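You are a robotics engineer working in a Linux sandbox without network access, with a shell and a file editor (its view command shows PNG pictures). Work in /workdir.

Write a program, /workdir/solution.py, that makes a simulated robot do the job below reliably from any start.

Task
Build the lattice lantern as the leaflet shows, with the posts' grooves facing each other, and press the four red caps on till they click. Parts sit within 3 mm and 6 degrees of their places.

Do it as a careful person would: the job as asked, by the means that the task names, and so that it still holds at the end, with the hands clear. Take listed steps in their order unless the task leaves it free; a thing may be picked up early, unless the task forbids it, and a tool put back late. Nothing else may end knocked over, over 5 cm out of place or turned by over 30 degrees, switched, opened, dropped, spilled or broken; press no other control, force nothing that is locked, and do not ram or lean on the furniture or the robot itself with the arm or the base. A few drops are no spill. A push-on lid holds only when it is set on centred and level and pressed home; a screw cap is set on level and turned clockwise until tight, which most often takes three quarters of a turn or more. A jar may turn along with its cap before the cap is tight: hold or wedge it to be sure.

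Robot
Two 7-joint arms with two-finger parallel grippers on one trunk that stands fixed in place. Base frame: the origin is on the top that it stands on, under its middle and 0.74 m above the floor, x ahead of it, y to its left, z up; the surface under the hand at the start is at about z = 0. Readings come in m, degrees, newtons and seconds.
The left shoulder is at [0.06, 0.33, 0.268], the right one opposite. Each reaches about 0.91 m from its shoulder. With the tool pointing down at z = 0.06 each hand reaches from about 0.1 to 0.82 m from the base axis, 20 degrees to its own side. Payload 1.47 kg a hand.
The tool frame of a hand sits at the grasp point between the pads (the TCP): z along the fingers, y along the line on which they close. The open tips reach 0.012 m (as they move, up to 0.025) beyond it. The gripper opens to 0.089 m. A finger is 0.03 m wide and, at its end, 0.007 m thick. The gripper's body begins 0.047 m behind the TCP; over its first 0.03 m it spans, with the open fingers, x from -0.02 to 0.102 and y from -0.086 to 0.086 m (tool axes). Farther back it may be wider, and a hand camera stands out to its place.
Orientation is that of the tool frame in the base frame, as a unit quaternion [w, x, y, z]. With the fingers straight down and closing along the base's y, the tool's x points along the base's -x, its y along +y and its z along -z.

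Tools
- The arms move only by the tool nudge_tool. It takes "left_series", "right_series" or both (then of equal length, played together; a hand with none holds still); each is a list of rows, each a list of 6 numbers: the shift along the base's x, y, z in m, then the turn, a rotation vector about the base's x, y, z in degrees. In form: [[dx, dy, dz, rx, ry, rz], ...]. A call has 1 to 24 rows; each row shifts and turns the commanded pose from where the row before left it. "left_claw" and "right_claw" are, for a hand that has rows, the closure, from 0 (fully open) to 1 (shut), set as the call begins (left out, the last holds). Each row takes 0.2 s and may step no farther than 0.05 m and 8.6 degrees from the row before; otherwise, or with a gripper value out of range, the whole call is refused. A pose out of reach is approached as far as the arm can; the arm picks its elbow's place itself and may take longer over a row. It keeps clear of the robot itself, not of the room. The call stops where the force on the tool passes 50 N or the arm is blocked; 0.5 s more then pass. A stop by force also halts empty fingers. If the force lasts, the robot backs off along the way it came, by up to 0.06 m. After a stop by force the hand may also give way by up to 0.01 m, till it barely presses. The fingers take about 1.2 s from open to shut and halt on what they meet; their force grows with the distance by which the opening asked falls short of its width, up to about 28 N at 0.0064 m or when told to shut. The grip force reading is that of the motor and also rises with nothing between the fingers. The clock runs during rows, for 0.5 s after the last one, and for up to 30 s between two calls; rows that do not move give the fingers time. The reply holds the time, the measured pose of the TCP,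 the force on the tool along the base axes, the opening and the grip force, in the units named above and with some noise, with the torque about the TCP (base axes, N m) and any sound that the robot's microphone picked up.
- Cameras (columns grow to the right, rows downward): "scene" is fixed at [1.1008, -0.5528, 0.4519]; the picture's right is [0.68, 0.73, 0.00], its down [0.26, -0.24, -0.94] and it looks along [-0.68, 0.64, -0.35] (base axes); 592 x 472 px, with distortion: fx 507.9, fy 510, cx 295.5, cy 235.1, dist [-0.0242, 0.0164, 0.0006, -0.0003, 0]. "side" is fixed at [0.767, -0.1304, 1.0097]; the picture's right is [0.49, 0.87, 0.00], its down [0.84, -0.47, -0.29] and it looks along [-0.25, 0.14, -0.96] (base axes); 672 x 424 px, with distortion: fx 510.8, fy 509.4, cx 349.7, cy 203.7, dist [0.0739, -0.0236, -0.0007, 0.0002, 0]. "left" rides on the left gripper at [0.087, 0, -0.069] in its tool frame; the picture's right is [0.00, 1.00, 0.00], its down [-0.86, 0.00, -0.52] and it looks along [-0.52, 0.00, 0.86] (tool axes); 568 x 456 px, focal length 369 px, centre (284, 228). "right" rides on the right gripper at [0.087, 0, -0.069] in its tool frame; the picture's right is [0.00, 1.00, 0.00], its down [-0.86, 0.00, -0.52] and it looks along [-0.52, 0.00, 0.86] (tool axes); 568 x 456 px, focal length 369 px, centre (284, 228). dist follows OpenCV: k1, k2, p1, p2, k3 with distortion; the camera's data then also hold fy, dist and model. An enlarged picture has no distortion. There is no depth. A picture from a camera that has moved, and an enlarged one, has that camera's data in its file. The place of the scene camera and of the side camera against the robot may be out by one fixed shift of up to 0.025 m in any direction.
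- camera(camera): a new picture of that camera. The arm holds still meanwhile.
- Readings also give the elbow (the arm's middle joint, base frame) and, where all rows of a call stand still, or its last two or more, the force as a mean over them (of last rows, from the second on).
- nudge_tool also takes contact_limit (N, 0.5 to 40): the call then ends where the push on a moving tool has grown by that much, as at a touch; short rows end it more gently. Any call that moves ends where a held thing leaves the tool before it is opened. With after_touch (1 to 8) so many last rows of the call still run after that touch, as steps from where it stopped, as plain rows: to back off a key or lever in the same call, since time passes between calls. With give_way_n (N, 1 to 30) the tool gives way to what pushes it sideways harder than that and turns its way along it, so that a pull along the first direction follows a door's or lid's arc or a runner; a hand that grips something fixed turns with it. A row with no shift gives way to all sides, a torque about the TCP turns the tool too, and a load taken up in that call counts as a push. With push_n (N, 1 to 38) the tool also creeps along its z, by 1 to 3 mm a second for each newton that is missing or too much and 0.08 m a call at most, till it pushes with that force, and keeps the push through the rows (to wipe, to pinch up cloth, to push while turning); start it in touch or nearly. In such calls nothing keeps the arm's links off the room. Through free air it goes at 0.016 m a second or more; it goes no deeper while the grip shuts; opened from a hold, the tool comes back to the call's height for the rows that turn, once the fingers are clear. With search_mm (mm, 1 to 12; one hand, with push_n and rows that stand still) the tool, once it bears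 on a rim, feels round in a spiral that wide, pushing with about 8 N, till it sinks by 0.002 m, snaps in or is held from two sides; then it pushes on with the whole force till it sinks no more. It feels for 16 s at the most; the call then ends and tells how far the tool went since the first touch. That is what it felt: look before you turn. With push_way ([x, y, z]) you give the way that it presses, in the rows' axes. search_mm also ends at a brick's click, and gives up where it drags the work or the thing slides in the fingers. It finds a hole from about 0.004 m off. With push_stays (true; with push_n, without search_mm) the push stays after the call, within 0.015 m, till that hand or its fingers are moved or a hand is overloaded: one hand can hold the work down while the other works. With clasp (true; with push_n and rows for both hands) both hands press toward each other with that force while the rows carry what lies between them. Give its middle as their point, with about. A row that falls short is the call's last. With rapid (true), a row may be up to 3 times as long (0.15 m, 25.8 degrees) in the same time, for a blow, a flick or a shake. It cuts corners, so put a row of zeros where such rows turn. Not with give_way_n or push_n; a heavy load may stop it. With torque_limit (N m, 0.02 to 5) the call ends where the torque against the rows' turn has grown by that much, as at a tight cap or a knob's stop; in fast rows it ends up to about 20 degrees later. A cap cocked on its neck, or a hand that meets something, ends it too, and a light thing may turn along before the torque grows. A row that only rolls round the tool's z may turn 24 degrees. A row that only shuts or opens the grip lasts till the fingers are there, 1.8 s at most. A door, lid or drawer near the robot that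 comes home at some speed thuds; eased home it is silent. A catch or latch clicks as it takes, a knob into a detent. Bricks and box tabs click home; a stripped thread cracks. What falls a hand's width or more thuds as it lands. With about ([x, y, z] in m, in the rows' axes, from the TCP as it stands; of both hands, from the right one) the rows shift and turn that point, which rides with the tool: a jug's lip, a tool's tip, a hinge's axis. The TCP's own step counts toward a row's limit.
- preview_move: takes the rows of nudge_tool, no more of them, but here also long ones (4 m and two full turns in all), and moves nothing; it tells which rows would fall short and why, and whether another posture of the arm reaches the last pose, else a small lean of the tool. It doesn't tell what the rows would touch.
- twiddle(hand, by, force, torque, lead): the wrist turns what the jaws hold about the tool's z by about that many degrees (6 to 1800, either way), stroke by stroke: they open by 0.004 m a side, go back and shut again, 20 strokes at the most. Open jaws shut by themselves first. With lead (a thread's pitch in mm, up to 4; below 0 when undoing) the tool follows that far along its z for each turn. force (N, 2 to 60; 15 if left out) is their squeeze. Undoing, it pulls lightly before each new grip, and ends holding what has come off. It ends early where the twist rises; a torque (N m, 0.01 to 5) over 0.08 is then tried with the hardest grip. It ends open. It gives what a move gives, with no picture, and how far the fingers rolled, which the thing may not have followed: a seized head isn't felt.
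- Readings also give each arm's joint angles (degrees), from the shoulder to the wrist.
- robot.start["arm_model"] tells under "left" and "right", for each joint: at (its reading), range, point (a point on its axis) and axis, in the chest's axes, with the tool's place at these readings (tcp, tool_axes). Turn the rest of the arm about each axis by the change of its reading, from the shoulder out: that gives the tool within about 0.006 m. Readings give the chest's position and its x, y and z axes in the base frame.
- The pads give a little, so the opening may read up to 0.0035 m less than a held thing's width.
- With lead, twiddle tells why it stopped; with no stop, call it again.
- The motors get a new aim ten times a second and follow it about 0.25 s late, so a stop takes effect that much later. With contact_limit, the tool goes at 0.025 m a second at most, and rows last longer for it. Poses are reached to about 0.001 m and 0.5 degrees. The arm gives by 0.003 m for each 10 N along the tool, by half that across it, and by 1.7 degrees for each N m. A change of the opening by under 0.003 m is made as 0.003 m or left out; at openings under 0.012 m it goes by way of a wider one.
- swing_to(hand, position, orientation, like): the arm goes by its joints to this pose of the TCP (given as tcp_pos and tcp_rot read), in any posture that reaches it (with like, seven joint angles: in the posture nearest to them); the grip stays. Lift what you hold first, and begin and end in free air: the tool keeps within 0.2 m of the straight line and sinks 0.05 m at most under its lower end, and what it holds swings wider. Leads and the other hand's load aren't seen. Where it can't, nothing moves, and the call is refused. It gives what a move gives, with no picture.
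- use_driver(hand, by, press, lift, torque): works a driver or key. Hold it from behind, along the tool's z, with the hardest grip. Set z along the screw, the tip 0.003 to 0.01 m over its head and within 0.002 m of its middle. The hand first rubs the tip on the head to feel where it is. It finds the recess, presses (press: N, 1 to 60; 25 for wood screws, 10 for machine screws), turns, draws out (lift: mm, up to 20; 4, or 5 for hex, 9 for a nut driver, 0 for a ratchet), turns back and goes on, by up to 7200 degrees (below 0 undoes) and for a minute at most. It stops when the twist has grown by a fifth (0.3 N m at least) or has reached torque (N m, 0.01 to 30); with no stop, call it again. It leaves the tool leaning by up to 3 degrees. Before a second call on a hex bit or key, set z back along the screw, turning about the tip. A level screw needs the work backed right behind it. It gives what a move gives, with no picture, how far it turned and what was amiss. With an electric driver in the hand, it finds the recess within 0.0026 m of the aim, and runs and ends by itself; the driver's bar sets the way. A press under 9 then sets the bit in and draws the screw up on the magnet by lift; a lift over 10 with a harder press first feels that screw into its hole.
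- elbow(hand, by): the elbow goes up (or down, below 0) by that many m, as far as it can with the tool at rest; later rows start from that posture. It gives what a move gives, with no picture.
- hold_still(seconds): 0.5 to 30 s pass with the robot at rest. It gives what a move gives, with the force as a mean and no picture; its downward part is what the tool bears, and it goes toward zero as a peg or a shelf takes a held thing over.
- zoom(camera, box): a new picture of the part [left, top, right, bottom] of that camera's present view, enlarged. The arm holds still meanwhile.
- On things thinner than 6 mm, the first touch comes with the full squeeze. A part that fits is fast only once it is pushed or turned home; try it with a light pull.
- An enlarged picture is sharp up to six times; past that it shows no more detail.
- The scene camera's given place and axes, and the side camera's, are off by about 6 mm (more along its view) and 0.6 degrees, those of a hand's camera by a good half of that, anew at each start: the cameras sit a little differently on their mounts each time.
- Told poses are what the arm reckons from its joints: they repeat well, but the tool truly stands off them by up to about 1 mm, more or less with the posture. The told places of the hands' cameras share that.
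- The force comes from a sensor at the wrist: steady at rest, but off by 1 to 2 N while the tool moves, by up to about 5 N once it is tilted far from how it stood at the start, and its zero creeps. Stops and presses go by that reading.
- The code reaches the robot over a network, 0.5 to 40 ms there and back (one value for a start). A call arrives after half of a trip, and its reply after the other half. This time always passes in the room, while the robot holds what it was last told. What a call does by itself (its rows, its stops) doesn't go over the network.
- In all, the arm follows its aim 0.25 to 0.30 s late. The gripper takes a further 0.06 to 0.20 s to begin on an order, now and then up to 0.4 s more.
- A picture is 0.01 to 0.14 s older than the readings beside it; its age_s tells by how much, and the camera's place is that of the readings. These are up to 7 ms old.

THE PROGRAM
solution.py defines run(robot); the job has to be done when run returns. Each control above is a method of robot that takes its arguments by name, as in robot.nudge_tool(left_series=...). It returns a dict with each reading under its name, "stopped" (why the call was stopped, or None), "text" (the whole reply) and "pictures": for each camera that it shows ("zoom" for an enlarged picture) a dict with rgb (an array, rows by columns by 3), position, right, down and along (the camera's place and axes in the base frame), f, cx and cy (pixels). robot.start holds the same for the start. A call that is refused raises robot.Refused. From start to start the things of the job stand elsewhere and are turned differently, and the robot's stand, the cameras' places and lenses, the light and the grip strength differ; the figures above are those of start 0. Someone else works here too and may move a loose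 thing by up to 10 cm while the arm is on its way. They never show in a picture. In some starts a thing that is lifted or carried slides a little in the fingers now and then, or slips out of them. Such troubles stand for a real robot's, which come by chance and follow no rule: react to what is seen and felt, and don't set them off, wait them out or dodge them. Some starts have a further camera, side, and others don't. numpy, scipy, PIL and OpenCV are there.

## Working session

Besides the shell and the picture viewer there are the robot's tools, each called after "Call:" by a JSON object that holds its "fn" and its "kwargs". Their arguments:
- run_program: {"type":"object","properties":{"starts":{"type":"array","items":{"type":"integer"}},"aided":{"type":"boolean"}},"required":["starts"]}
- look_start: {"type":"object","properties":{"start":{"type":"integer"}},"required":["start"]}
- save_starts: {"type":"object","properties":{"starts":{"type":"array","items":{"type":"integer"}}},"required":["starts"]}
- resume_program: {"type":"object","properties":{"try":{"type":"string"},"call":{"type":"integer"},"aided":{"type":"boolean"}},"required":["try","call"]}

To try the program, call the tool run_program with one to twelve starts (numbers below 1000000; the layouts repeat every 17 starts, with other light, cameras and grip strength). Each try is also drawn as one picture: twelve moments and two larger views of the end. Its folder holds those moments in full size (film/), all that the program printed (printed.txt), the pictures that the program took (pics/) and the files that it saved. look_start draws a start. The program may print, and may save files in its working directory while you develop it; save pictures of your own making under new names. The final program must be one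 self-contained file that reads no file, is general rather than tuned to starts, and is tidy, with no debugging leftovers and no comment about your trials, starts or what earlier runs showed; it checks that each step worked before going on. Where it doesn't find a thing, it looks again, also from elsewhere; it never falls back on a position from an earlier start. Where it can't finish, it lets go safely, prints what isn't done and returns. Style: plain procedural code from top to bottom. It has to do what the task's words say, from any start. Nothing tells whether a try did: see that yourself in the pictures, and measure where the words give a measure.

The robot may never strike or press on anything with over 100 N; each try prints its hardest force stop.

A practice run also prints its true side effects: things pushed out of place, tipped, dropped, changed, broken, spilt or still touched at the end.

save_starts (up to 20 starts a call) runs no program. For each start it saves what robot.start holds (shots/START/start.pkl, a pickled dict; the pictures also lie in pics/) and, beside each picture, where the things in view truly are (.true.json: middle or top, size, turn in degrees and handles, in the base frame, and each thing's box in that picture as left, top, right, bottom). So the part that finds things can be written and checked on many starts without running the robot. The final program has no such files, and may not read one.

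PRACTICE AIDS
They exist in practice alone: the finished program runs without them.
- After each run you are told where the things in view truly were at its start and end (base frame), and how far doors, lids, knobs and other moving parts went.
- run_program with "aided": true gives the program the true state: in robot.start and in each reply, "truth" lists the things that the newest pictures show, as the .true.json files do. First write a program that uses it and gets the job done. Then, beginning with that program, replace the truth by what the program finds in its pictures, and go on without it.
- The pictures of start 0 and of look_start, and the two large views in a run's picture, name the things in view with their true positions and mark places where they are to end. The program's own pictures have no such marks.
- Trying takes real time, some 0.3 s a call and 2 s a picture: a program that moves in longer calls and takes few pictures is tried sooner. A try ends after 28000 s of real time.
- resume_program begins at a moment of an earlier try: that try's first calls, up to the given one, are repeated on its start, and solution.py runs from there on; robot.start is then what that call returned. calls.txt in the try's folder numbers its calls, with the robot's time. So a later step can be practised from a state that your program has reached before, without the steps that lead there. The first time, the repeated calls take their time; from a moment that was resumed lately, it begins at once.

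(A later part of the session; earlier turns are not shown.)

```bash
cd /workdir && cat src/70_steps.py src/80_run.py dev3.py logv.py simplan.py
```

```text
# ---------------------------------------------------------------- taking and fitting a part

def push_on(hand):
    """The force on the tool at rest."""
    nudge(hand, [[0] * 6] * 2)
    return np.array(NOW[hand + "_contact_force"])


def advance(hand, pose, limit, speed=0.025):
    """Moves to a pose, but stops at a push of limit newtons. Returns how far short of the pose the tool ends."""
    start = tool(hand)
    slide(hand, pose, speed, contact_limit=limit)
    return (pose - tool(hand))[:3, 3] @ unit((pose - start)[:3, 3])


def withdraw(hand, distance=BACK):
    """Draws the hand back along its fingers."""
    slide(hand, tool(hand) @ shift(z=-distance), 0.06)


def lift(hand, height):
    """Raises the hand by up to this much, as far as the arm reaches."""
    for rise in np.arange(height, 0.005, -0.02):
        joints, spare = solve_arm(hand, shift(z=rise) @ tool(hand), joints_now(hand))
        if spare[0] > -2 and arm_room(hand, joints)[0] > 0.005:
            return glide(hand, shift(z=rise) @ tool(hand), 0.06)


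def fetch(way):
    """Takes a part in the way planned."""
    hand, part = way["hand"], way["part"]
    arm, kind, planned = ARMS[hand], part["kind"], part["pose"]
    dbg("FETCH", kind, hand, "seat", way["seat"], "cost", way["cost"], "hold", mmdeg(way["hold"]), "open", way["opening"])  #DBG
    take_turn(hand)
    open_to(hand, FULL_OPENING)
    with shunning(hand, planned @ way["grab"]):
        travel(hand, planned @ way["grab"] @ shift(z=-BACK), way["joints"])
    if not measure_part(hand, part):
        raise Lost(f"the {kind} is not where it was")
    grab = part["pose"] @ way["grab"]
    map_room(hand, part)
    distance, angle = apart(kind, planned, part["pose"])
    if (distance > 0.012 or angle > 12 or box_room(grab, swept_hand(way["opening"])) < 0.001
            or floor_room(grab, hand_boxes(way["width"])) < 0.0003):
        raise Setback(f"the {kind} lies otherwise than it seemed")
    glide(hand, grab @ shift(z=-BACK))
    open_to(hand, way["opening"])
    try:
        with shunning(hand, grab):
            close_in(hand, part, grab, way["width"])
    except Setback:
        open_to(hand, way["opening"])
        slide(hand, grab @ shift(z=-BACK), 0.06)
        raise
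    arm.update(held=part, hold=way["hold"], width=way["width"], seat=way["seat"])
    lift(hand, 0.05 + np.ptp(carry(part["pose"], SHAPES[kind]["corners"])[:, 2]))


def close_in(hand, part, grab, width):
    """Brings the open fingers round a part, after a last look at it, and shuts them."""
    kind = part["kind"]
    glide(hand, grab @ shift(z=-0.045))
    view = snap(hand, around(kind, part["pose"], 0.006))
    motion, support, _ = fit([view], [(kind, part["pose"])], standing(part), (1.5, 1.5, 0.5, 0.5, 0.5, 2))
    dbg("last look", apart(kind, part["pose"], motion @ part["pose"])[0] * 1000, support)  #DBG
    if support < 0.3 or apart(kind, part["pose"], motion @ part["pose"])[0] > 0.003:
        raise Setback(f"the {kind} has moved")
    if advance(hand, grab @ shift(z=-0.004), 5) > 0.002 or advance(hand, grab, 5, 0.008) > 0.002:
        raise Setback(f"the fingers met something beside the {kind}")
    nudge(hand, [[0] * 6], **{hand + "_claw": 1.0})
    dbg("gripped", NOW[hand + "_width"], "off", step_to(hand, grab) * [1e3, 1e3, 1e3, 1, 1, 1], NOW[hand + "_contact_force"])  #DBG
    if abs(NOW[hand + "_width"] - width) > 0.0035:
        raise Setback(f"the fingers did not close on the {kind} as they should")


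def let_go(hand):
    """Opens the fingers as far as there is room for and draws them back."""
    arm = ARMS[hand]
    arm["held"]["pose"] = tool(hand) @ arm["hold"]
    widths = [min(arm["width"] + play, FULL_OPENING) for play in (0.024, 0.014, RELEASE)]
    open_to(hand, next((width for width in widths if box_room(tool(hand), swept_hand(width)) > 0.002), widths[-1]))
    arm["held"] = None
    withdraw(hand)


def feel_in(hand, kind, goal):
    """Lowers the held part into its seat's mouth, trying a little to each side where it lands on the rim."""
    depth, pose = STEPS[kind]["depth"], goal @ inv(ARMS[hand]["hold"])
    for x, y in TRIALS:
        aim = shift(*goal[:3, :3] @ [x, y, 0] * STEPS[kind]["play"]) @ pose
        for above in (0.008, 0.004, 0.002):
            glide(hand, shift(z=depth + above) @ aim, 0.04)
        free = push_on(hand)
        off = step_to(hand, shift(z=depth + 0.002) @ aim) * [1e3, 1e3, 1e3, 1, 1, 1]  #DBG
        short = advance(hand, shift(z=depth - 0.006) @ aim, 3, 0.003)
        dbg("feel", (x, y), "off", off, "sunk", 6 - short * 1000, "force", push_on(hand) - free, (np.array(NOW[hand + "_moment"]) * 100))  #DBG
        if short < 0.003:
            return aim, free
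        slide(hand, shift(z=0.006) @ tool(hand), 0.03)
    raise Setback(f"the {kind} did not go in")


def push_home(hand, kind, aim, free, rise):
    """Lowers a part that has entered its seat until it is home, or as far as the fingers may go."""
    end = shift(z=rise if rise else -0.0015) @ aim
    while tool(hand)[2, 3] > end[2, 3] + 0.007:
        if advance(hand, shift(z=max(tool(hand)[2, 3] - end[2, 3] - 0.03, 0.004)) @ end, 8) > 0.0015:
            break
    for limit in (5, 15, 30):
        short = advance(hand, end, limit, 0.005)
        push = push_on(hand)[2] - free[2]
        dbg("push", limit, "short", short * 1000, "force", np.array(NOW[hand + "_contact_force"]) - free)  #DBG
        if short < 0.0026:
            break
    nudge(hand, [[0, 0, max(push, 0) / STIFFNESS, 0, 0, 0]])


def press(hand, part):
    """Presses a part down from above with the shut fingers. Returns whether it clicked."""
    kind = part["kind"]
    top = carry(part["pose"], [0, 0.055 * (kind == "frame"), SHAPES[kind]["corners"][:, 2].max()])
    poses = np.array([shift(*top) @ pointing(heading(part["pose"]) + yaw) @ shift(z=-finger_tip(0)) for yaw in range(0, 360, 30)])
    ways = []
    for side in HANDS:
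        map_room(side, part, parked=True)
        costs, (_, back, _) = access(side, poses, 0.02)
        ways += [dict(hand=side, pose=pose, joints=joints, cost=cost + 0.5 * (side != hand))
                 for pose, joints, cost in zip(poses, back, costs) if box_room(pose, swept_hand(0)) > 0.003]
    way = min(ways, key=cost_of, default=dict(cost=np.inf))
    if way["cost"] == np.inf:
        raise Setback(f"the {kind} cannot be pressed")
    hand = way["hand"]
    take_turn(hand)
    open_to(hand, 0)
    travel(hand, way["pose"] @ shift(z=-BACK), way["joints"])
    for back in (0.02, 0.006):
        glide(hand, way["pose"] @ shift(z=-back))
    NOW["clicks"] = 0
    advance(hand, way["pose"] @ shift(z=0.03), 38 if kind == "cap" else 20, 0.006)
    dbg("pressed", kind, hand, "by", (way["pose"][2, 3] - tool(hand)[2, 3]) * 1000, push_on(hand), NOW["clicks"])  #DBG
    slide(hand, way["pose"] @ shift(z=-BACK), 0.06)
    return hand, NOW["clicks"] > 0


def seated(hand, part, home):
    """How far a part that has just been let go is from its seat: sideways, upwards and by its turn."""
    kind = part["kind"]
    map_room(hand)
    if box_room(tool(hand), hand_boxes(FULL_OPENING)) > 0.005:
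        open_to(hand, FULL_OPENING)
    goal = loose("base")[0]["pose"] @ home
    views = look_twice(hand, around(kind, goal, 0.008))
    fits = [(*fit(views, [(kind, pose)], standing(part), (1.5, 1.5, 2.5, 1.5, 1.5, 2))[:2], pose) for pose in (goal, part["pose"])]
    motion, support, pose = max(fits, key=lambda entry: entry[1])
    part["pose"] = motion @ pose
    off = carry(part["pose"], SHAPES[kind]["middle"]) - carry(goal, SHAPES[kind]["middle"])
    dbg("seated", kind, off * 1000, apart(kind, goal, part["pose"])[1], [round(float(f[1]), 2) for f in fits], versus(kind, [part["pose"]]))  #DBG
    if support < 0.35:
        raise Lost(f"the {kind} is not seen in its seat")
    return norm(off[:2]), off[2], apart(kind, goal, part["pose"])[1]


def deliver(hand):
    """Builds the held part in, or lays it down where it can be taken better."""
    arm = ARMS[hand]
    part, kind = arm["held"], arm["held"]["kind"]
    take_turn(hand)
    ways = seating(hand, kind, arm["hold"], arm["width"])
    if not ways or arm["seat"] is None:
        return lay_down(hand)
    seat = arm["seat"] if arm["seat"] in ways else min(ways, key=lambda number: ways[number]["cost"])
    way, depth = ways[seat], STEPS[kind]["depth"]
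    dbg("DELIVER", kind, "seat", seat, "rise", way["rise"], "q", way["joints"].round())  #DBG
    with shunning(hand, way["goal"] @ inv(arm["hold"])):
        travel(hand, shift(z=depth + HOVER) @ way["goal"] @ inv(arm["hold"]), way["joints"])
    goal, home = measure_seat(hand, kind, way["goal"])
    glide(hand, shift(z=depth + 0.02) @ goal @ inv(arm["hold"]))
    if not measure_hold(hand):
        raise Setback(f"the {kind} is not seen in the hand")
    NOW["clicks"] = 0
    try:
        push_home(hand, kind, *feel_in(hand, kind, goal), way["rise"])
    except Setback:
        lift(hand, HOVER)
        raise
    let_go(hand)
    clicked = NOW["clicks"] > 0
    for _ in range(3):
        aside, proud, angle = seated(hand, part, home)
        if aside < 0.0025 and abs(proud) < 0.0016 and angle < 4.5 and (clicked or kind != "cap"):
            return part.update(seat=seat, home=home)
        if aside > 0.004 or angle > 12:
            break
        hand, clicked = press(hand, part)
    raise Setback(f"the {kind} does not sit right")


def lay_down(hand):
    """Lays the held part on a free spot of the mat."""
    arm, way = ARMS[hand], stopover(hand)
    if way is None:
        raise Setback("there is no free spot")
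    part = arm["held"]
    dbg("LAY DOWN", mmdeg(way["goal"]), way["rise"])  #DBG
    map_room(hand)
    with shunning(hand, way["goal"] @ inv(arm["hold"])):
        travel(hand, shift(z=0.02 + HOVER) @ way["goal"] @ inv(arm["hold"]), way["joints"])
    measure_hold(hand)
    pose = shift(z=way["rise"]) @ way["goal"] @ inv(arm["hold"])
    advance(hand, shift(z=0.005) @ pose, 5)
    advance(hand, pose, 3, 0.005)
    let_go(hand)
    part["pose"] = squared(part["kind"], way["goal"])


# ---------------------------------------------------------------- the job

def holder():
    """The hand that holds a part, or None. A part that has left the fingers is forgotten."""
    for hand in HANDS:
        arm = ARMS[hand]
        if arm["held"]:
            push_on(hand)
            if NOW[hand + "_width"] > max(arm["width"] / 3, 0.003):
                return hand
            print(f"The {arm['held']['kind']} slipped out of the fingers.")
            PARTS[:] = [part for part in PARTS if part is not arm["held"]]
            arm["held"] = None
    return None


def look_again(variant):
    """Surveys the work area anew, and finds the lantern and the loose parts in it."""
    views = survey(variant)
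    measure_lantern(views)
    take_stock(views, tuple(kind for kind in COUNTS if kind not in ("base", "leaflet")))


def build(kind):
    """Fits all parts of one kind. Returns whether it could."""
    lost, surveys = False, 0
    for _ in range(8 + 5 * COUNTS[kind]):
        if not free_seats(kind):
            break
        try:
            hand = holder()
            if lost or not loose(kind):
                lost, surveys = False, surveys + 1
                look_again(surveys - 1)
            elif hand:
                deliver(hand)
            else:
                way = choose(kind)
                if way is None:
                    raise Lost(f"no {kind} can be gripped where it lies")
                fetch(way)
        except Setback as setback:
            print(f"Trying again: {setback}.")
            dbg("SETBACK", setback)  #DBG
            lost = isinstance(setback, Lost)
    return not free_seats(kind)


def run(robot):
    get_ready(robot)
    for kind in STEPS:
        if not build(kind):
            print("not done", kind)
            break
    for hand in HANDS:
        park(hand)

# ================= development only
import pickle, time as _time, traceback as _tb
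np.set_printoptions(precision=1,suppress=True,linewidth=220)
NOW['calls']=0; FITS=[]; CALLS=[]; EVENTS=[]
def mmdeg(T):
    x=untwist(T); return '(%.1f %.1f %.1f|%.2f %.2f %.2f)'%(*(x[:3]*1e3),*np.degrees(x[3:]))
def dbg(*a):
    if a[0]=='SETBACK': NOW['setbacks']=NOW.get('setbacks',0)+1
    with open('dbg.txt','a') as f: print('[%d %.0fs]'%(NOW['calls'],NOW.get('time_s',0)),*[round(float(x),4) if isinstance(x,(float,np.floating)) else x for x in a],file=f)
_KIND={'oak lantern base':'base','red candle cup':'cup','battery candle':'candle','grooved walnut post':'post','lattice panel':'panel','maple rail':'rail','oak top frame':'frame'}
def versus(kind,poses):
    out=''
    for p in poses:
        m=carry(p,SHAPES[kind]['middle']); ts=[t for t in NOW.get('truth',[]) if _KIND.get(t['name'])==kind and 'centre' in t]
        if ts:
            t=min(ts,key=lambda t:norm(m-t['centre'])); out+=' vs truth %s yaw %.1f'%(((m-t['centre'])*1e3).round(1).tolist(),(heading(p)-t.get('yaw',0)+45)%90-45)
    return out
_call=call
def call(name,**k):
    NOW['calls']+=1
    try: r=_call(name,**k)
    except Exception as e:
        dbg('REFUSED',name,e); NOW['calls']-=1; raise
    CALLS.append((NOW['calls'],name,k,{a:b for a,b in r.items() if a not in('pictures','arm_model')}))
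    if 'truth' in r: NOW['truth']=r['truth']
    if r.get('stopped') and 'as much as was asked' not in r['stopped']: dbg('STOPPED',name,r['stopped'])
    for a in r:
        if 'sound' in a or 'heard' in a: dbg('SOUND',a,r[a])
    for l in r['text'].split('\n'):
        if any(w in l.lower() for w in('click','thud','sound','heard','microph')): dbg('TEXT',l)
    if name in('nudge_tool','swing_to') and 'left_joint angles' in r and 'left' in ARMS and 'tree' in ROOM:
        lf=[p for p in PARTS if p['kind']=='leaflet']
        if lf:
            d=norm(carry(lf[0]['pose'],SHAPES['leaflet']['skin'])[:,None]-arm_balls('left',joints_now('left'))[0][None],axis=2).min()-BALL
            if d<0.006: dbg('NEAR LEAFLET',d,joints_now('left'))
    return r
_fit=fit
def _slim(v): return {a:b for a,b in v.items() if a in('pose','f','centre','camera','hands','tool','width','held','call')}
def fit(views,items,others,spread,pivot=None,**k):
    r=_fit(views,items,others,spread,pivot,**k)
    FITS.append(dict(at=NOW['calls'],who=_tb.extract_stack(limit=2)[0].name,views=[_slim(v) for v in views],items=items,others=others,spread=spread,pivot=pivot,result=r)); return r
import copy as _copy
SNAPS={}; MAXSET=8; RESUME=None
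_holder=holder
def holder():
    SNAPS[NOW['calls']]=_copy.deepcopy((PARTS,{h:{k:v for k,v in a.items() if k!='lens'} for h,a in ARMS.items()},{k:v for k,v in ROOM.items() if k not in('tree','cloud','scene')}))
    dbg('-- checkpoint')
    if NOW.get('setbacks',0)>MAXSET: raise RuntimeError('too many setbacks')
    return _holder()
_get_ready=get_ready
def get_ready(robot):
    if not RESUME: return _get_ready(robot)
    L=pickle.load(open('/workdir/runs/%s/log.pkl'%RESUME[0],'rb')); P,A,R=L['snaps'][RESUME[1]]; TONES.update(L['tones']); ROOM['scene']=L['scene']
    PARTS[:]=P; ARMS.update({h:dict(A[h],lens=L['arms'][h]['lens']) for h in A}); ROOM.update(R); NOW.update(robot.start,robot=robot,clicks=0,calls=RESUME[1]); make_shapes(); make_grips(); nudge('left',[[0]*6])
def dump():
    pickle.dump(dict(fits=FITS,calls=CALLS,arms=ARMS,parts=PARTS,mat=ROOM.get('mat'),snaps=SNAPS,tones=TONES,scene=ROOM.get('scene'),survey=NOW.get('dbg survey')),open('log.pkl','wb'))
_run=run
def run(robot):
    t=_time.time()
    try: _run(robot)
    except Exception: print(_tb.format_exc())
    dump(); print('real',round(_time.time()-t),'cpu',round(_time.process_time()),'calls',NOW['calls'],'sim',NOW.get('time_s'))
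exec(open('/workdir/off.py').read())
def dbg(*a): print(*a)
def mmdeg(T):
    x=untwist(T); return '(%.1f %.1f %.1f|%.2f %.2f %.2f)'%(*(x[:3]*1e3),*np.degrees(x[3:]))
def open_log(run):
    global LOG,RUN
    RUN=run if '/' in run else sorted(glob.glob('/workdir/runs/%s*'%run))[-1]
    LOG=pickle.load(open(RUN+'/log.pkl','rb')); ARMS.update(LOG['arms']); TONES.update(LOG.get('tones') or {h:ARMS[h]['mat tone'] for h in HANDS}); ROOM['mat']=LOG['mat']; _V.clear(); return LOG
_V={}
def picfile(n):
    fs=sorted(glob.glob(RUN+'/pics/*.png'),key=lambda f:int(f.split('/')[-1].split('_')[0])); fs=[f for f in fs if not f.split('/')[-1].startswith('000')]
    pics=[c[0] for c in LOG['calls'] if c[1] in('camera','zoom')]
    return fs[pics.index(n)+len(fs)-len(pics)]
def full(v):
    v=dict(v); v['image']=np.float32(cv2.imread(picfile(v['call']))[...,::-1])
    v.setdefault('camera',v.get('hand'))
    if v['camera']=='scene':
        v['clear']=np.ones(v['image'].shape[:2],np.float32)
        for T,w in v['hands']:
            for c in carry(T,box_corners(hand_boxes(w))): blank_out(v,c)
        return v
    a=ARMS[v['camera']]; keep=a['mount']; a['mount']=inv(v['tool'])@v['pose']; mount_view(v); a['mount']=keep
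    return v
def calls(a=0,b=10**9):
    for n,name,k,r in LOG['calls']:
        if a<=n<=b:
            h=k.get('hand') or k.get('camera') or ('left' if 'left_series' in k else 'right')
            s=''
            if name=='nudge_tool':
                R=np.array(k[h+'_series']); s='%d rows sum %s'%(len(R),np.r_[R.sum(0)[:3]*1e3,R.sum(0)[3:]].round(1).tolist())+''.join(' %s=%s'%(x,np.round(y,3)) for x,y in k.items() if 'series' not in x)
            if name=='swing_to': s='like %s'%np.round(k['like']).astype(int).tolist()
            if h+'_tcp_pos' in r: s+=' -> %s F%s M%s w%.1f'%((np.array(r[h+'_tcp_pos'])*1e3).round(1).tolist(),r[h+'_contact_force'],r[h+'_moment'],r[h+'_width']*1e3)+(' q%s'%np.round(r[h+'_joint angles']).astype(int).tolist() if name=='swing_to' else '')
            print(n,name[:5],h[0],s,(r.get('stopped') or '')[-60:])
def fits_at(n,who=None): return [f for f in LOG['fits'] if f['at']==n and (who is None or f['who']==who)]
def show(f,s=1,crop=None,moved=True):
    items=[(k,(f['result'][0] if moved else np.eye(4))@p) for k,p in f['items']]
    return [draw(full(v),items,f['others']+v['held'],s=s,crop=crop) for v in f['views']]
def restore(n):
    import copy
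    P,A,R=copy.deepcopy(LOG['snaps'][n]); PARTS[:]=P; [ARMS[h].update(A[h]) for h in A]; ROOM.update(R); ROOM['scene']=LOG.get('scene')
    for c in LOG['calls']:
        if c[0]<=n: NOW.update(c[3])
    if 'grips' not in SHAPES['cup']: make_grips()
def versus(*a): return ''
# offline: plan the whole build on a logged survey
exec(open('/workdir/logv.py').read())
def dbg(*a): pass
make_grips()
def load(run):
    open_log(run); V=[full(v) for v in LOG['survey']]
    st=pickle.load(open('/workdir/shots/1/start.pkl','rb'))
    for h in HANDS:
        ARMS[h].update(read_arm(st,h),shunned=[],held=None,calibrated=True)
        NOW[h+'_joint angles']=ARMS[h]['rest']*ARMS[h]['sign']; NOW[h+'_width']=FULL_OPENING
    PARTS[:]=[]; ROOM['unknown up to']=0; take_stock(V,tuple(COUNTS)); return V
def pitch(T): return round(np.degrees(np.arccos(-T[2,2])))
def simulate():
  for kind in STEPS:
    while free_seats(kind):
        t=time.time()
        if not loose(kind): print(kind,'missing'); break
        w=choose(kind); t=time.time()-t
        if w is None:
            print(kind,'NO PICK',[mmdeg(p['pose']) for p in loose(kind)]); p=loose(kind)[0]; s,g=next(iter(free_seats(kind).items())); p.update(seat=s,pose=g[0]); continue
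        h,p=w['hand'],w['part']; g=p['pose']@w['grab']; A=ARMS[h]
        map_room(h,parked=True); NOW[h+'_width']=FULL_OPENING; r0=route(h,A['rest'],w['joints'])
        A.update(held=p,hold=w['hold'],width=w['width']); map_room(h,parked=True); NOW[h+'_width']=w['width']
        t2=time.time(); pl=seating(h,kind,w['hold'],w['width']).get(w['seat']) if w['seat'] is not None else stopover(h); t2=time.time()-t2
        if pl is None: print(kind,'NO PLACE'); s,gg=next(iter(free_seats(kind).items())); p.update(seat=s,pose=gg[0]); A['held']=None; continue
        for up in (0.15,0.12,0.09,0.06):
            j,sp=solve_arm(h,shift(z=up)@g,w['joints'])
            if sp[0]>0: break
        r1=route(h,j[0],pl['joints'])
        print('%s %s seat %s cost %.1f pitch %d>%d open %.0f rise %.0f routes %s %s q%s>%s %.1fs %.1fs'%(kind,h[0],w['seat'],w['cost'],pitch(g),pitch(pl['goal']@inv(w['hold'])),(w['opening']-w['width'])*1e3,pl['rise']*1e3,r0 and len(r0),r1 and len(r1),w['joints'].round().astype(int).tolist(),pl['joints'].round().astype(int).tolist(),t,t2))
        A['held']=None; p['pose']=squared(kind,pl['goal'])
        if w['seat'] is not None: p['seat']=w['seat']
if __name__=='__main__':
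  for r in sys.argv[1:]:
    print('==',r); load(r); simulate()
```

View /workdir/start0/pics/000_scene.png

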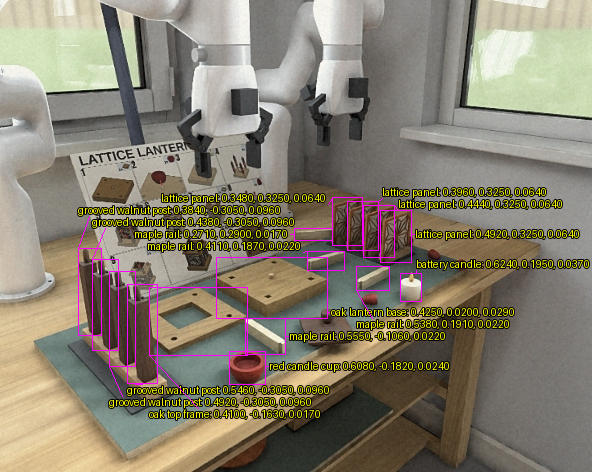

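```bash
cd /workdir && ls runs runs/013* | head -80; cat off.py | head -60; wc -l runs/013*/dbg.txt
```

```text
runs:
002_start1
003_start1
004_start1
005_start1
006_start1
007_start17
007_start20
007_start21
007_start24
007_start25
007_start27
007_start29
007_start30
008_start1
009_start1
010_start1
010_start13
011_start0
011_start10
011_start12
011_start13
011_start15
011_start4
011_start7
011_start8
012_start1
013_start1
013_start2
013_start3
013_start5

runs/013_start1:
calls.txt
dbg.txt
film
film.png
log.pkl
pics
printed.txt
solution.py

runs/013_start2:
calls.txt
dbg.txt
film
film.png
log.pkl
pics
printed.txt
solution.py

runs/013_start3:
calls.txt
dbg.txt
film
film.png
log.pkl
pics
printed.txt
solution.py

runs/013_start5:
calls.txt
dbg.txt
film
film.png
log.pkl
pics
printed.txt
solution.py
# offline helpers: exec the sources, load logs
import glob,pickle,time,sys
for f in sorted(glob.glob('/workdir/src/*.py')): exec(compile(open(f).read(),f,'exec'))
np.set_printoptions(precision=2,suppress=True,linewidth=200)
make_shapes(); DEBUG=[]
def tool_of(r,h):
    q=r[h+'_tcp_rot']; T=shift(*r[h+'_tcp_pos']); T[:3,:3]=Rotation.from_quat([*q[1:],q[0]]).as_matrix(); return T
def log_views(run):
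    out=[]
    for n,k,r in pickle.load(open(run+'/log.pkl','rb')):
        if n in('zoom','camera') and k['camera'] in HANDS:
            h=k['camera']; c=r['pictures']['zoom' if n=='zoom' else h]
            P=shift(*c['position']); P[:3,:3]=Rotation.from_matrix(np.array([c['right'],c['down'],c['along']]).T).as_matrix()
            im=c['rgb'].astype(np.float32); clear=np.ones(im.shape[:2],np.float32)
            out.append(dict(held=[],hand=h,pose=P,told=P.copy(),f=c['f'],centre=np.array([c['cx'],c['cy']])-0.5,image=im,clear=clear,tool=tool_of(r,h),width=r[h+'_width'],truth=r.get('truth'),r=r,zoom=n=='zoom'))
    for h in HANDS:
        t=np.concatenate([tones(v['image'])[::4,::4].reshape(-1,3) for v in out if v['hand']==h] or [np.zeros((1,3))])
        ARMS.setdefault(h,{})['mat tone']=np.median(t[greenish(t)],axis=0)
    return out
def draw(view,items,others=[],s=2,crop=None,col=(0,255,255)):
    im=cv2.resize(view['image'][...,::-1].astype(np.uint8),None,fx=s,fy=s,interpolation=cv2.INTER_CUBIC)
    allp=[]
    for it in items:
        p,px,nr,ol,_=visible_edges(view,[it],[o for o in others+items if o is not it])
        for q,o in zip(px,ol):
            u=((q+.5)*s-.5); cv2.circle(im,(int(round(u[0]*16)),int(round(u[1]*16))),8,col if o else (255,128,0),-1,cv2.LINE_AA,4)
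        allp.append(px)
    if crop and len(np.concatenate(allp)):
        px=np.concatenate(allp); a=np.maximum((px.min(0)-crop)*s,0).astype(int); b=((px.max(0)+crop)*s).astype(int); im=im[a[1]:b[1],a[0]:b[0]]
    return im
from rect import tile
KIND={'oak lantern base':'base','red candle cup':'cup','battery candle':'candle','grooved walnut post':'post','lattice panel':'panel','maple rail':'rail','oak top frame':'frame'}
def truth_items(truth):
    out=[]
    for t in truth:
        k=KIND.get(t['name'])
        if k is None: continue
        out.append((k,shift(*t['centre'])@turn('z',t['yaw']+(0 if k!='post' else 0))@shift(*-SHAPES[k]['middle'])))
    return out
NOM=shift(0.087,0,-0.069)@turn('y',-31.14)@turn('z',90)
def finger_mask(view,mount,grow):
    clear=np.ones(view['image'].shape[:2],np.uint8)
    boxes=hand_boxes(view['width'])[:8]+np.array([[-grow],[grow]])
    for c in box_corners(boxes):
        px=project(dict(view,pose=mount),c)[0]
        cv2.fillConvexPoly(clear,cv2.convexHull(np.clip(px,-3e4,3e4).astype(np.int32)),0)
    clear[[0,1,-1,-2]]=0; clear[:,[0,1,-1,-2]]=0
    return clear.astype(np.float32)
def remount(view,mount,grow=0.002):
    T=view['told'].copy()@inv(NOM); T[:3,3]=view['tool'][:3,3]; view['T']=T
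    view['pose']=T@mount; view['clear']=finger_mask(view,mount,grow)
def calibrate(obs,mount,B):
    def res(x):
        X=mount@twist(x[:6]); Bn=B@twist(np.r_[x[6:]])
        out=[x[:6]/np.r_[[0.006]*3,[0.012]*3]]
        for T,P,Bi,pivot,W in obs:
            out.append(W@untwist(inv(pivot)@P@inv(T@X)@Bn@inv(Bi)@pivot))
        return np.concatenate(out)
    s=least_squares(res,np.zeros(12),x_scale=1e-3)
    cov=inv(s.jac.T@s.jac)
   334 runs/013_start1/dbg.txt
   340 runs/013_start2/dbg.txt
   310 runs/013_start3/dbg.txt
   288 runs/013_start5/dbg.txt
  1272 total
```

```bash
cd /workdir && cut -c1-230 runs/013_start3/dbg.txt | sed -n '20,130p'
```

```text
[66 89s] stock leaflet 1 of 1 (261.3 22.1 3.6|-0.00 -0.75 -1.40)
[66 89s] stock roof 1 of 1 (614.5 1.7 12.5|0.49 0.02 5.30)
[66 89s] stock cup 1 of 1 (625.4 -79.7 12.4|-0.75 0.17 0.07)
[66 89s] stock rail 4 of 4 (463.5 200.3 13.2|1.59 0.16 6.96) (305.2 66.8 10.5|0.91 2.80 107.57) (456.2 419.2 11.2|0.12 -2.54 176.46) (257.1 315.2 -0.5|6.01 20.49 131.53)
[66 89s] stock candle 1 of 1 (625.5 -251.4 11.3|-0.72 -0.50 -0.92)
[66 89s] stock cap 4 of 4 (593.6 353.9 21.9|-113.69 29.67 108.28) (589.8 102.7 14.1|5.60 2.26 -0.13) (618.1 250.6 20.9|-108.52 13.80 126.79) (613.2 201.1 22.9|110.12 28.88 -109.91)
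[66 89s] -- checkpoint
[66 89s] FETCH cup right seat 0 cost 0.5885 hold (0.0 -0.0 28.8|127.28 -127.28 -0.00) open 0.0748
[74 127s]    scores cup [(1.9, 0), (1.9, 0), (1.1, 0.1), (1.06, 0.1), (1.19, 0.1)]
[74 127s] measured cup (625.4 -79.7 12.4|-0.75 0.17 -0.00) -> (626.2 -79.8 12.3|-0.43 -0.40 -0.50)  vs truth [0.1, 0.3, 0.3] yaw -0.5
[79 132s] last look 0.2037 0.9489
[82 137s] gripped 0.0509 off [-0.2  0.2  0.3  0.3  0.2  0.1] [-0.1, -0.1, 0.1]
[83 139s] -- checkpoint
[84 140s] DELIVER cup seat 0 rise 0.0 q [ 44.  15.   0. 118.   0.  47.  44.]
[92 147s] lantern ('(0.1 0.2 -0.1|0.00 -0.00 0.12)', 0.99) ('(0.1 0.2 -0.1|0.00 -0.00 0.12)', 0.99)
[92 147s] seat cup sights [0. 0. 0. 0. 0. 0. 0.] moved [0. 0. 0.] 0.0 base  vs truth [-0.1, 0.2, 0.5] yaw 0.2
[95 149s] hold cup ('(-0.6 -0.1 -0.5|-0.22 -0.20 0.46)', 0.83) ('(-0.6 -0.1 -0.5|-0.23 -0.19 0.18)', 0.8)  vs truth [-0.7, 0.1, -0.3] yaw 0.5 vs truth [-1.4, 0.2, 0.2] yaw 0.0
[101 157s] feel (0, 0) off [ 0.1  0.4 -0.5 -0.4 -0.2 -0.3] sunk 6.3997 force [-0.1  0.   0. ] [-1. -2.  1.]
[103 160s] push 5 short 1.3985 force [-0.2  0.1  0.5]
[113 168s] seated cup [ 0.6 -0.1 -0.1] 0.5992 [0.99, 0.99]  vs truth [-0.5, 0.1, 0.4] yaw -1.2
[113 168s] -- checkpoint
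[113 168s] FETCH candle right seat 0 cost 0.5122 hold (0.0 -0.0 39.3|-46.59 -173.87 0.00) open 0.062
[121 182s]    scores candle [(1.78, 0), (1.73, 0), (0.84, 0.1)]
[121 182s] measured candle (625.5 -251.4 11.3|-0.72 -0.49 0.00) -> (624.7 -251.8 12.4|-0.20 0.11 -0.94)  vs truth [-0.2, 0.2, -0.1] yaw -16.9
[126 186s] last look 0.3778 0.9675
[129 191s] gripped 0.0371 off [-0.6  0.2  0.2 -0.1 -0.4  0.2] [-0.2, 0.1, 0.2]
[130 193s] -- checkpoint
[131 194s] DELIVER candle seat 0 rise 0.002 q [ 44.  12.   0. 116.   0.  51.  43.]
[139 204s] lantern ('(-0.5 -0.1 -0.5|-0.00 -0.00 -0.02)', 0.98) ('(-0.5 -0.1 -0.5|-0.00 -0.00 -0.02)', 0.98)
[139 204s]   host cup (0.0 -0.0 0.0|0.12 -0.04 0.03) 0.9829 total (0.6 -0.0 -0.1|-0.09 -0.43 -0.37)  vs truth [-1.0, 0.1, -0.1] yaw -1.2
[139 204s] seat candle sights [13.8 13.8 13.5 14.2 14.6 13.  13.4] moved [ 0.6 -0.  -0.1] -0.3735 base  vs truth [-0.6, 0.2, -0.0] yaw 0.2
[142 206s] hold candle ('(0.5 -0.1 -0.7|-0.24 -0.14 -0.12)', 0.94) ('(1.5 -0.0 -1.8|-0.19 -1.53 -0.86)', 0.94)  vs truth [-0.5, 0.6, 0.0] yaw -15.4 vs truth [-0.1, 0.6, 0.7] yaw -15.3
[148 213s] feel (0, 0) off [-0.   0.1  0.7  0.  -0.5  0.2] sunk 5.9388 force [ 0.   0.  -0.2] [-2.  0.  0.]
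[150 216s] push 5 short -0.6709 force [ 0.  -0.1  0. ]
[160 225s] seated candle [ 0.4 -0.1 -0.1] 1.4525 [0.96, 0.94]  vs truth [-0.2, -0.0, -0.7] yaw -13.3
[160 225s] -- checkpoint
[160 225s] FETCH post right seat 3 cost 0.1683 hold (0.0 -0.0 111.0|127.28 -127.28 -0.00) open 0.044
[167 236s]    scores post [(1.87, 0), (1.52, 0), (0.27, 0.2), (0.47, 0.2), (0.43, 0.2), (0.38, 0.2)]
[167 236s]    grooves [ 23.   9. -12. -17.]
[167 236s] measured post (546.7 -304.9 34.9|-0.05 -0.00 90.35) -> (546.2 -304.7 37.2|0.10 0.00 89.97)  vs truth [0.3, 0.2, 1.2] yaw -0.0
[172 241s] last look 0.41 0.9507
[175 246s] gripped 0.0198 off [-0.2 -0.  -0.9  0.3  0.2  0.2] [0.3, 0.0, -0.1]
[176 250s] -- checkpoint
[177 251s] DELIVER post seat 3 rise 0.0 q [  52.    8.    0.  110.    0.   61. -128.]
[186 260s] lantern ('(0.4 -0.1 0.8|-0.00 0.00 0.08)', 0.94) ('(0.4 -0.1 0.8|-0.00 0.00 0.08)', 0.94)
[186 260s] seat post sights [11.  10.9 11.  10.  10.3  9.4  9.7] moved [0. 0. 0.] 0.0 base  vs truth [-0.3, 0.0, 0.7] yaw 0.3
[189 262s] hold post ('(-0.4 -0.1 0.6|0.06 0.04 0.12)', 0.94) ('(0.7 0.0 -0.0|0.11 -0.53 -0.31)', 0.94)  vs truth [-0.1, 0.4, 0.9] yaw 0.1 vs truth [0.3, 0.2, 0.3] yaw 0.0
[195 270s] feel (0, 0) off [-0.1  0.5 -0.3 -0.3  0.1  0.3] sunk 5.6774 force [0.4 0.2 0.2] [ 2. -3.  0.]
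[198 274s] push 5 short 1.4382 force [0.1 0.2 0.7]
[208 284s] seated post [-0.   0.1 -0.1] 0.1753 [0.97, 0.96]  vs truth [-0.5, -0.2, 0.8] yaw 0.2
[208 284s] -- checkpoint
[208 284s] FETCH post right seat 0 cost 0.193 hold (0.0 -0.0 111.0|127.28 -127.28 -0.00) open 0.044
[215 294s]    scores post [(1.86, 0), (1.72, 0), (0.11, 0.2), (0.69, 0.2), (0.62, 0.2), (0.44, 0.2)]
[215 294s]    grooves [ 21.   9. -11. -16.]
[215 294s] measured post (492.9 -306.2 33.9|-0.56 0.23 89.40) -> (491.7 -304.7 35.5|-0.17 -0.16 90.40)  vs truth [-0.5, 0.3, -0.5] yaw 0.4
[220 300s] last look 0.1691 0.951
[223 304s] gripped 0.0198 off [ 0.1  0.5 -0.3 -0.5  0.1 -0.1] [0.0, 0.3, 0.3]
[224 309s] -- checkpoint
[225 310s] DELIVER post seat 0 rise 0.0 q [ 43.  -6.   0. 127.   0.  59. 133.]
[233 318s] lantern ('(0.0 0.1 -0.4|-0.01 -0.00 -0.02)', 0.95) ('(0.0 0.1 -0.4|-0.01 -0.00 -0.02)', 0.95)
[233 318s] seat post sights [10.9 10.9 11.  10.1 10.4  9.5  9.7] moved [0. 0. 0.] 0.0 base  vs truth [-0.3, 0.1, 0.3] yaw 0.3
[236 320s] hold post ('(-0.3 -0.2 -0.5|-0.29 0.13 0.38)', 0.82) ('(-0.2 -0.2 -0.6|-0.26 0.09 0.52)', 0.84)  vs truth [0.2, 0.2, -0.1] yaw 0.4 vs truth [0.2, 0.4, 0.4] yaw 0.0
[242 328s] feel (0, 0) off [ 0.3 -0.2  0.  -0.  -0.  -0.2] sunk 6.8459 force [0.  0.2 0. ] [-2.  1.  0.]
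[245 331s] push 5 short 1.5482 force [-0.9 -0.1  4. ]
[255 340s] seated post [0.1 0.3 0.1] 0.6864 [0.95, 0.95]  vs truth [0.1, 0.1, 0.4] yaw -0.1
[255 340s] -- checkpoint
[255 340s] FETCH post right seat 1 cost 0.5094 hold (25.9 -0.0 107.6|119.27 -119.27 -15.70) open 0.044
[262 350s]    scores post [(1.76, 0), (1.63, 0), (0.59, 0.2), (0.59, 0.2), (0.74, 0.2)]
[262 350s]    grooves [ 15.  13. -16. -17.]
[262 350s] measured post (384.6 -305.8 35.3|-0.19 -0.07 89.42) -> (384.1 -304.6 36.5|0.01 -0.12 89.88)  vs truth [0.0, 0.3, 0.5] yaw -0.1
[267 355s] last look 0.151 0.9429
[270 360s] gripped 0.0198 off [-0.   0.4 -0.2 -0.1 -0.   0.1] [0.2, 0.1, 0.2]
[271 364s] -- checkpoint
[272 365s] DELIVER post seat 1 rise 0.0 q [32. 20.  0. 93.  8. 80. 29.]
[280 371s] lantern ('(0.2 -0.0 0.4|0.00 -0.00 0.03)', 0.96) ('(0.2 -0.0 0.4|0.00 -0.00 0.03)', 0.96)
[280 371s] seat post sights [11.7 11.7 12.  10.7 11.   9.9 10.1] moved [0. 0. 0.] 0.0 base  vs truth [-0.1, 0.1, 0.7] yaw 0.3
[283 373s] hold post ('(-0.3 0.0 0.1|-0.08 0.30 -0.33)', 0.91) ('(-0.3 0.0 0.1|-0.13 0.34 -0.49)', 0.91)  vs truth [-0.3, 0.5, 0.3] yaw 0.2 vs truth [-0.4, 0.5, 0.3] yaw 0.5
[289 381s] feel (0, 0) off [ 0.5  0.4 -0.1  0.4  0.   0.3] sunk 6.357 force [0.3 0.3 0.1] [-2.  1.  0.]
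[292 384s] push 5 short 1.6379 force [0.3 0.6 2.9]
[302 394s] seated post [-0.3  0.   0.3] 0.7924 [0.96, 0.96]  vs truth [-0.0, 0.3, 0.8] yaw -0.5
[302 394s] -- checkpoint
[302 394s] FETCH post right seat 2 cost 0.5593 hold (25.9 -0.0 107.6|119.27 -119.27 -15.70) open 0.044
[309 400s]    scores post [(1.75, 0), (1.63, 0), (0.64, 0.2), (0.06, 0.2), (0.51, 0.2)]
[309 400s]    grooves [ 18.   8. -14. -16.]
[309 400s] measured post (438.6 -306.0 34.7|-0.29 0.19 89.74) -> (438.2 -304.7 36.8|0.16 -0.01 89.53)  vs truth [0.3, 0.1, 0.8] yaw -0.5
[314 405s] last look 0.5708 0.9704
[317 410s] gripped 0.0198 off [-0.2  0.7  0.1 -0.  -0.3  0.1] [0.0, 0.4, 0.2]
[318 414s] -- checkpoint
[319 415s] DELIVER post seat 2 rise 0.0 q [ 48.  33.   0.  73. -10.  85. -40.]
[329 425s] lantern ('(-0.3 0.1 -0.2|0.01 0.01 0.04)', 0.92) ('(-0.3 0.1 -0.2|0.01 0.01 0.04)', 0.93)
[329 425s] seat post sights [11.6 11.7 12.  10.7 11.   9.9 10.1] moved [0. 0. 0.] 0.0 base  vs truth [-0.4, 0.2, 0.5] yaw 0.3
[332 427s] hold post ('(-0.4 -0.0 0.2|0.30 0.68 0.17)', 0.95) ('(-0.6 -0.1 0.4|0.43 0.78 0.59)', 0.95)  vs truth [0.1, 0.1, 1.1] yaw 0.7 vs truth [-0.1, 0.1, 1.0] yaw 0.5
[338 436s] feel (0, 0) off [-0.1 -0.2 -0.6  0.4  0.1  0.2] sunk 6.3801 force [ 0.2 -1.9 -0.2] [-18.  -5.  -1.]
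[341 440s] push 5 short 1.6615 force [-0.4  0.3  3.3]
[351 449s] seated post [ 0.  -0.3 -0.6] 0.2754 [0.97, 0.97]  vs truth [-0.6, 0.0, -0.0] yaw 0.6
[351 449s] -- checkpoint
[351 449s] FETCH panel left seat 2 cost 0.5475 hold (22.3 -0.0 96.6|178.46 -0.00 -23.49) open 0.03
[359 462s]    scores panel [(1.56, 0), (1.56, 0)]
[359 462s] measured panel (491.1 325.1 17.0|0.41 -0.14 89.99) -> (492.0 324.0 15.4|-0.16 -0.33 90.18)  vs truth [-0.3, -1.1, -0.1] yaw 0.2
[364 467s] last look 0.3956 0.9346
[367 472s] gripped 0.0061 off [-0.2 -0.8  0.2  0.1 -0.3  0.3] [-0.5, 0.5, -0.3]
[368 475s] -- checkpoint
[369 476s] DELIVER panel seat 2 rise 0.0 q [-31.   5.   0.  99.  -8.  90. -30.]
[377 482s] lantern ('(-0.4 -0.2 -0.4|-0.01 -0.00 0.19)', 0.92) ('(-0.4 -0.2 -0.4|-0.01 -0.00 0.18)', 0.92)
[377 482s]   host post (0.1 0.0 -0.3|0.05 -0.06 -0.05) 0.9036 total (0.1 0.3 -0.4|-0.11 -0.00 -0.09)  vs truth [-1.1, -0.4, -0.1] yaw 0.4
[377 482s]   host post (0.3 0.3 0.5|-0.28 -0.12 -0.56) 0.8758 total (0.4 -0.2 -0.2|-0.17 -0.01 -0.34)  vs truth [-0.7, 0.0, 0.0] yaw 0.2
[377 482s] seat panel sights [13.4 13.2 12.  13.5 11.1 12.4] moved [ 0.3  0.1 -0.3] -0.2585 base  vs truth [-0.7, 0.0, 0.1] yaw 0.5
[380 485s] hold panel ('(-0.4 -0.0 -0.5|-0.04 -0.23 -0.31)', 0.97) ('(-1.0 -0.0 -1.2|-0.04 0.42 -0.33)', 0.97)  vs truth [0.0, -0.3, -0.9] yaw 0.4 vs truth [-0.4, -0.2, -0.3] yaw 0.8
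[386 491s] feel (0, 0) off [-1.  -0.2  0.2 -0.3  0.2  0. ] sunk -0.1346 force [0.  0.1 0.3] [-3. -9. -1.]
[393 500s] feel (0, 1) off [-0.2 -0.5  0.2  0.4  0.1 -0.4] sunk 6.8099 force [ 0.  -0.2  0. ] [-2. -9.  1.]
[399 509s] push 5 short 1.0884 force [-0.2  0.1  2.5]
```

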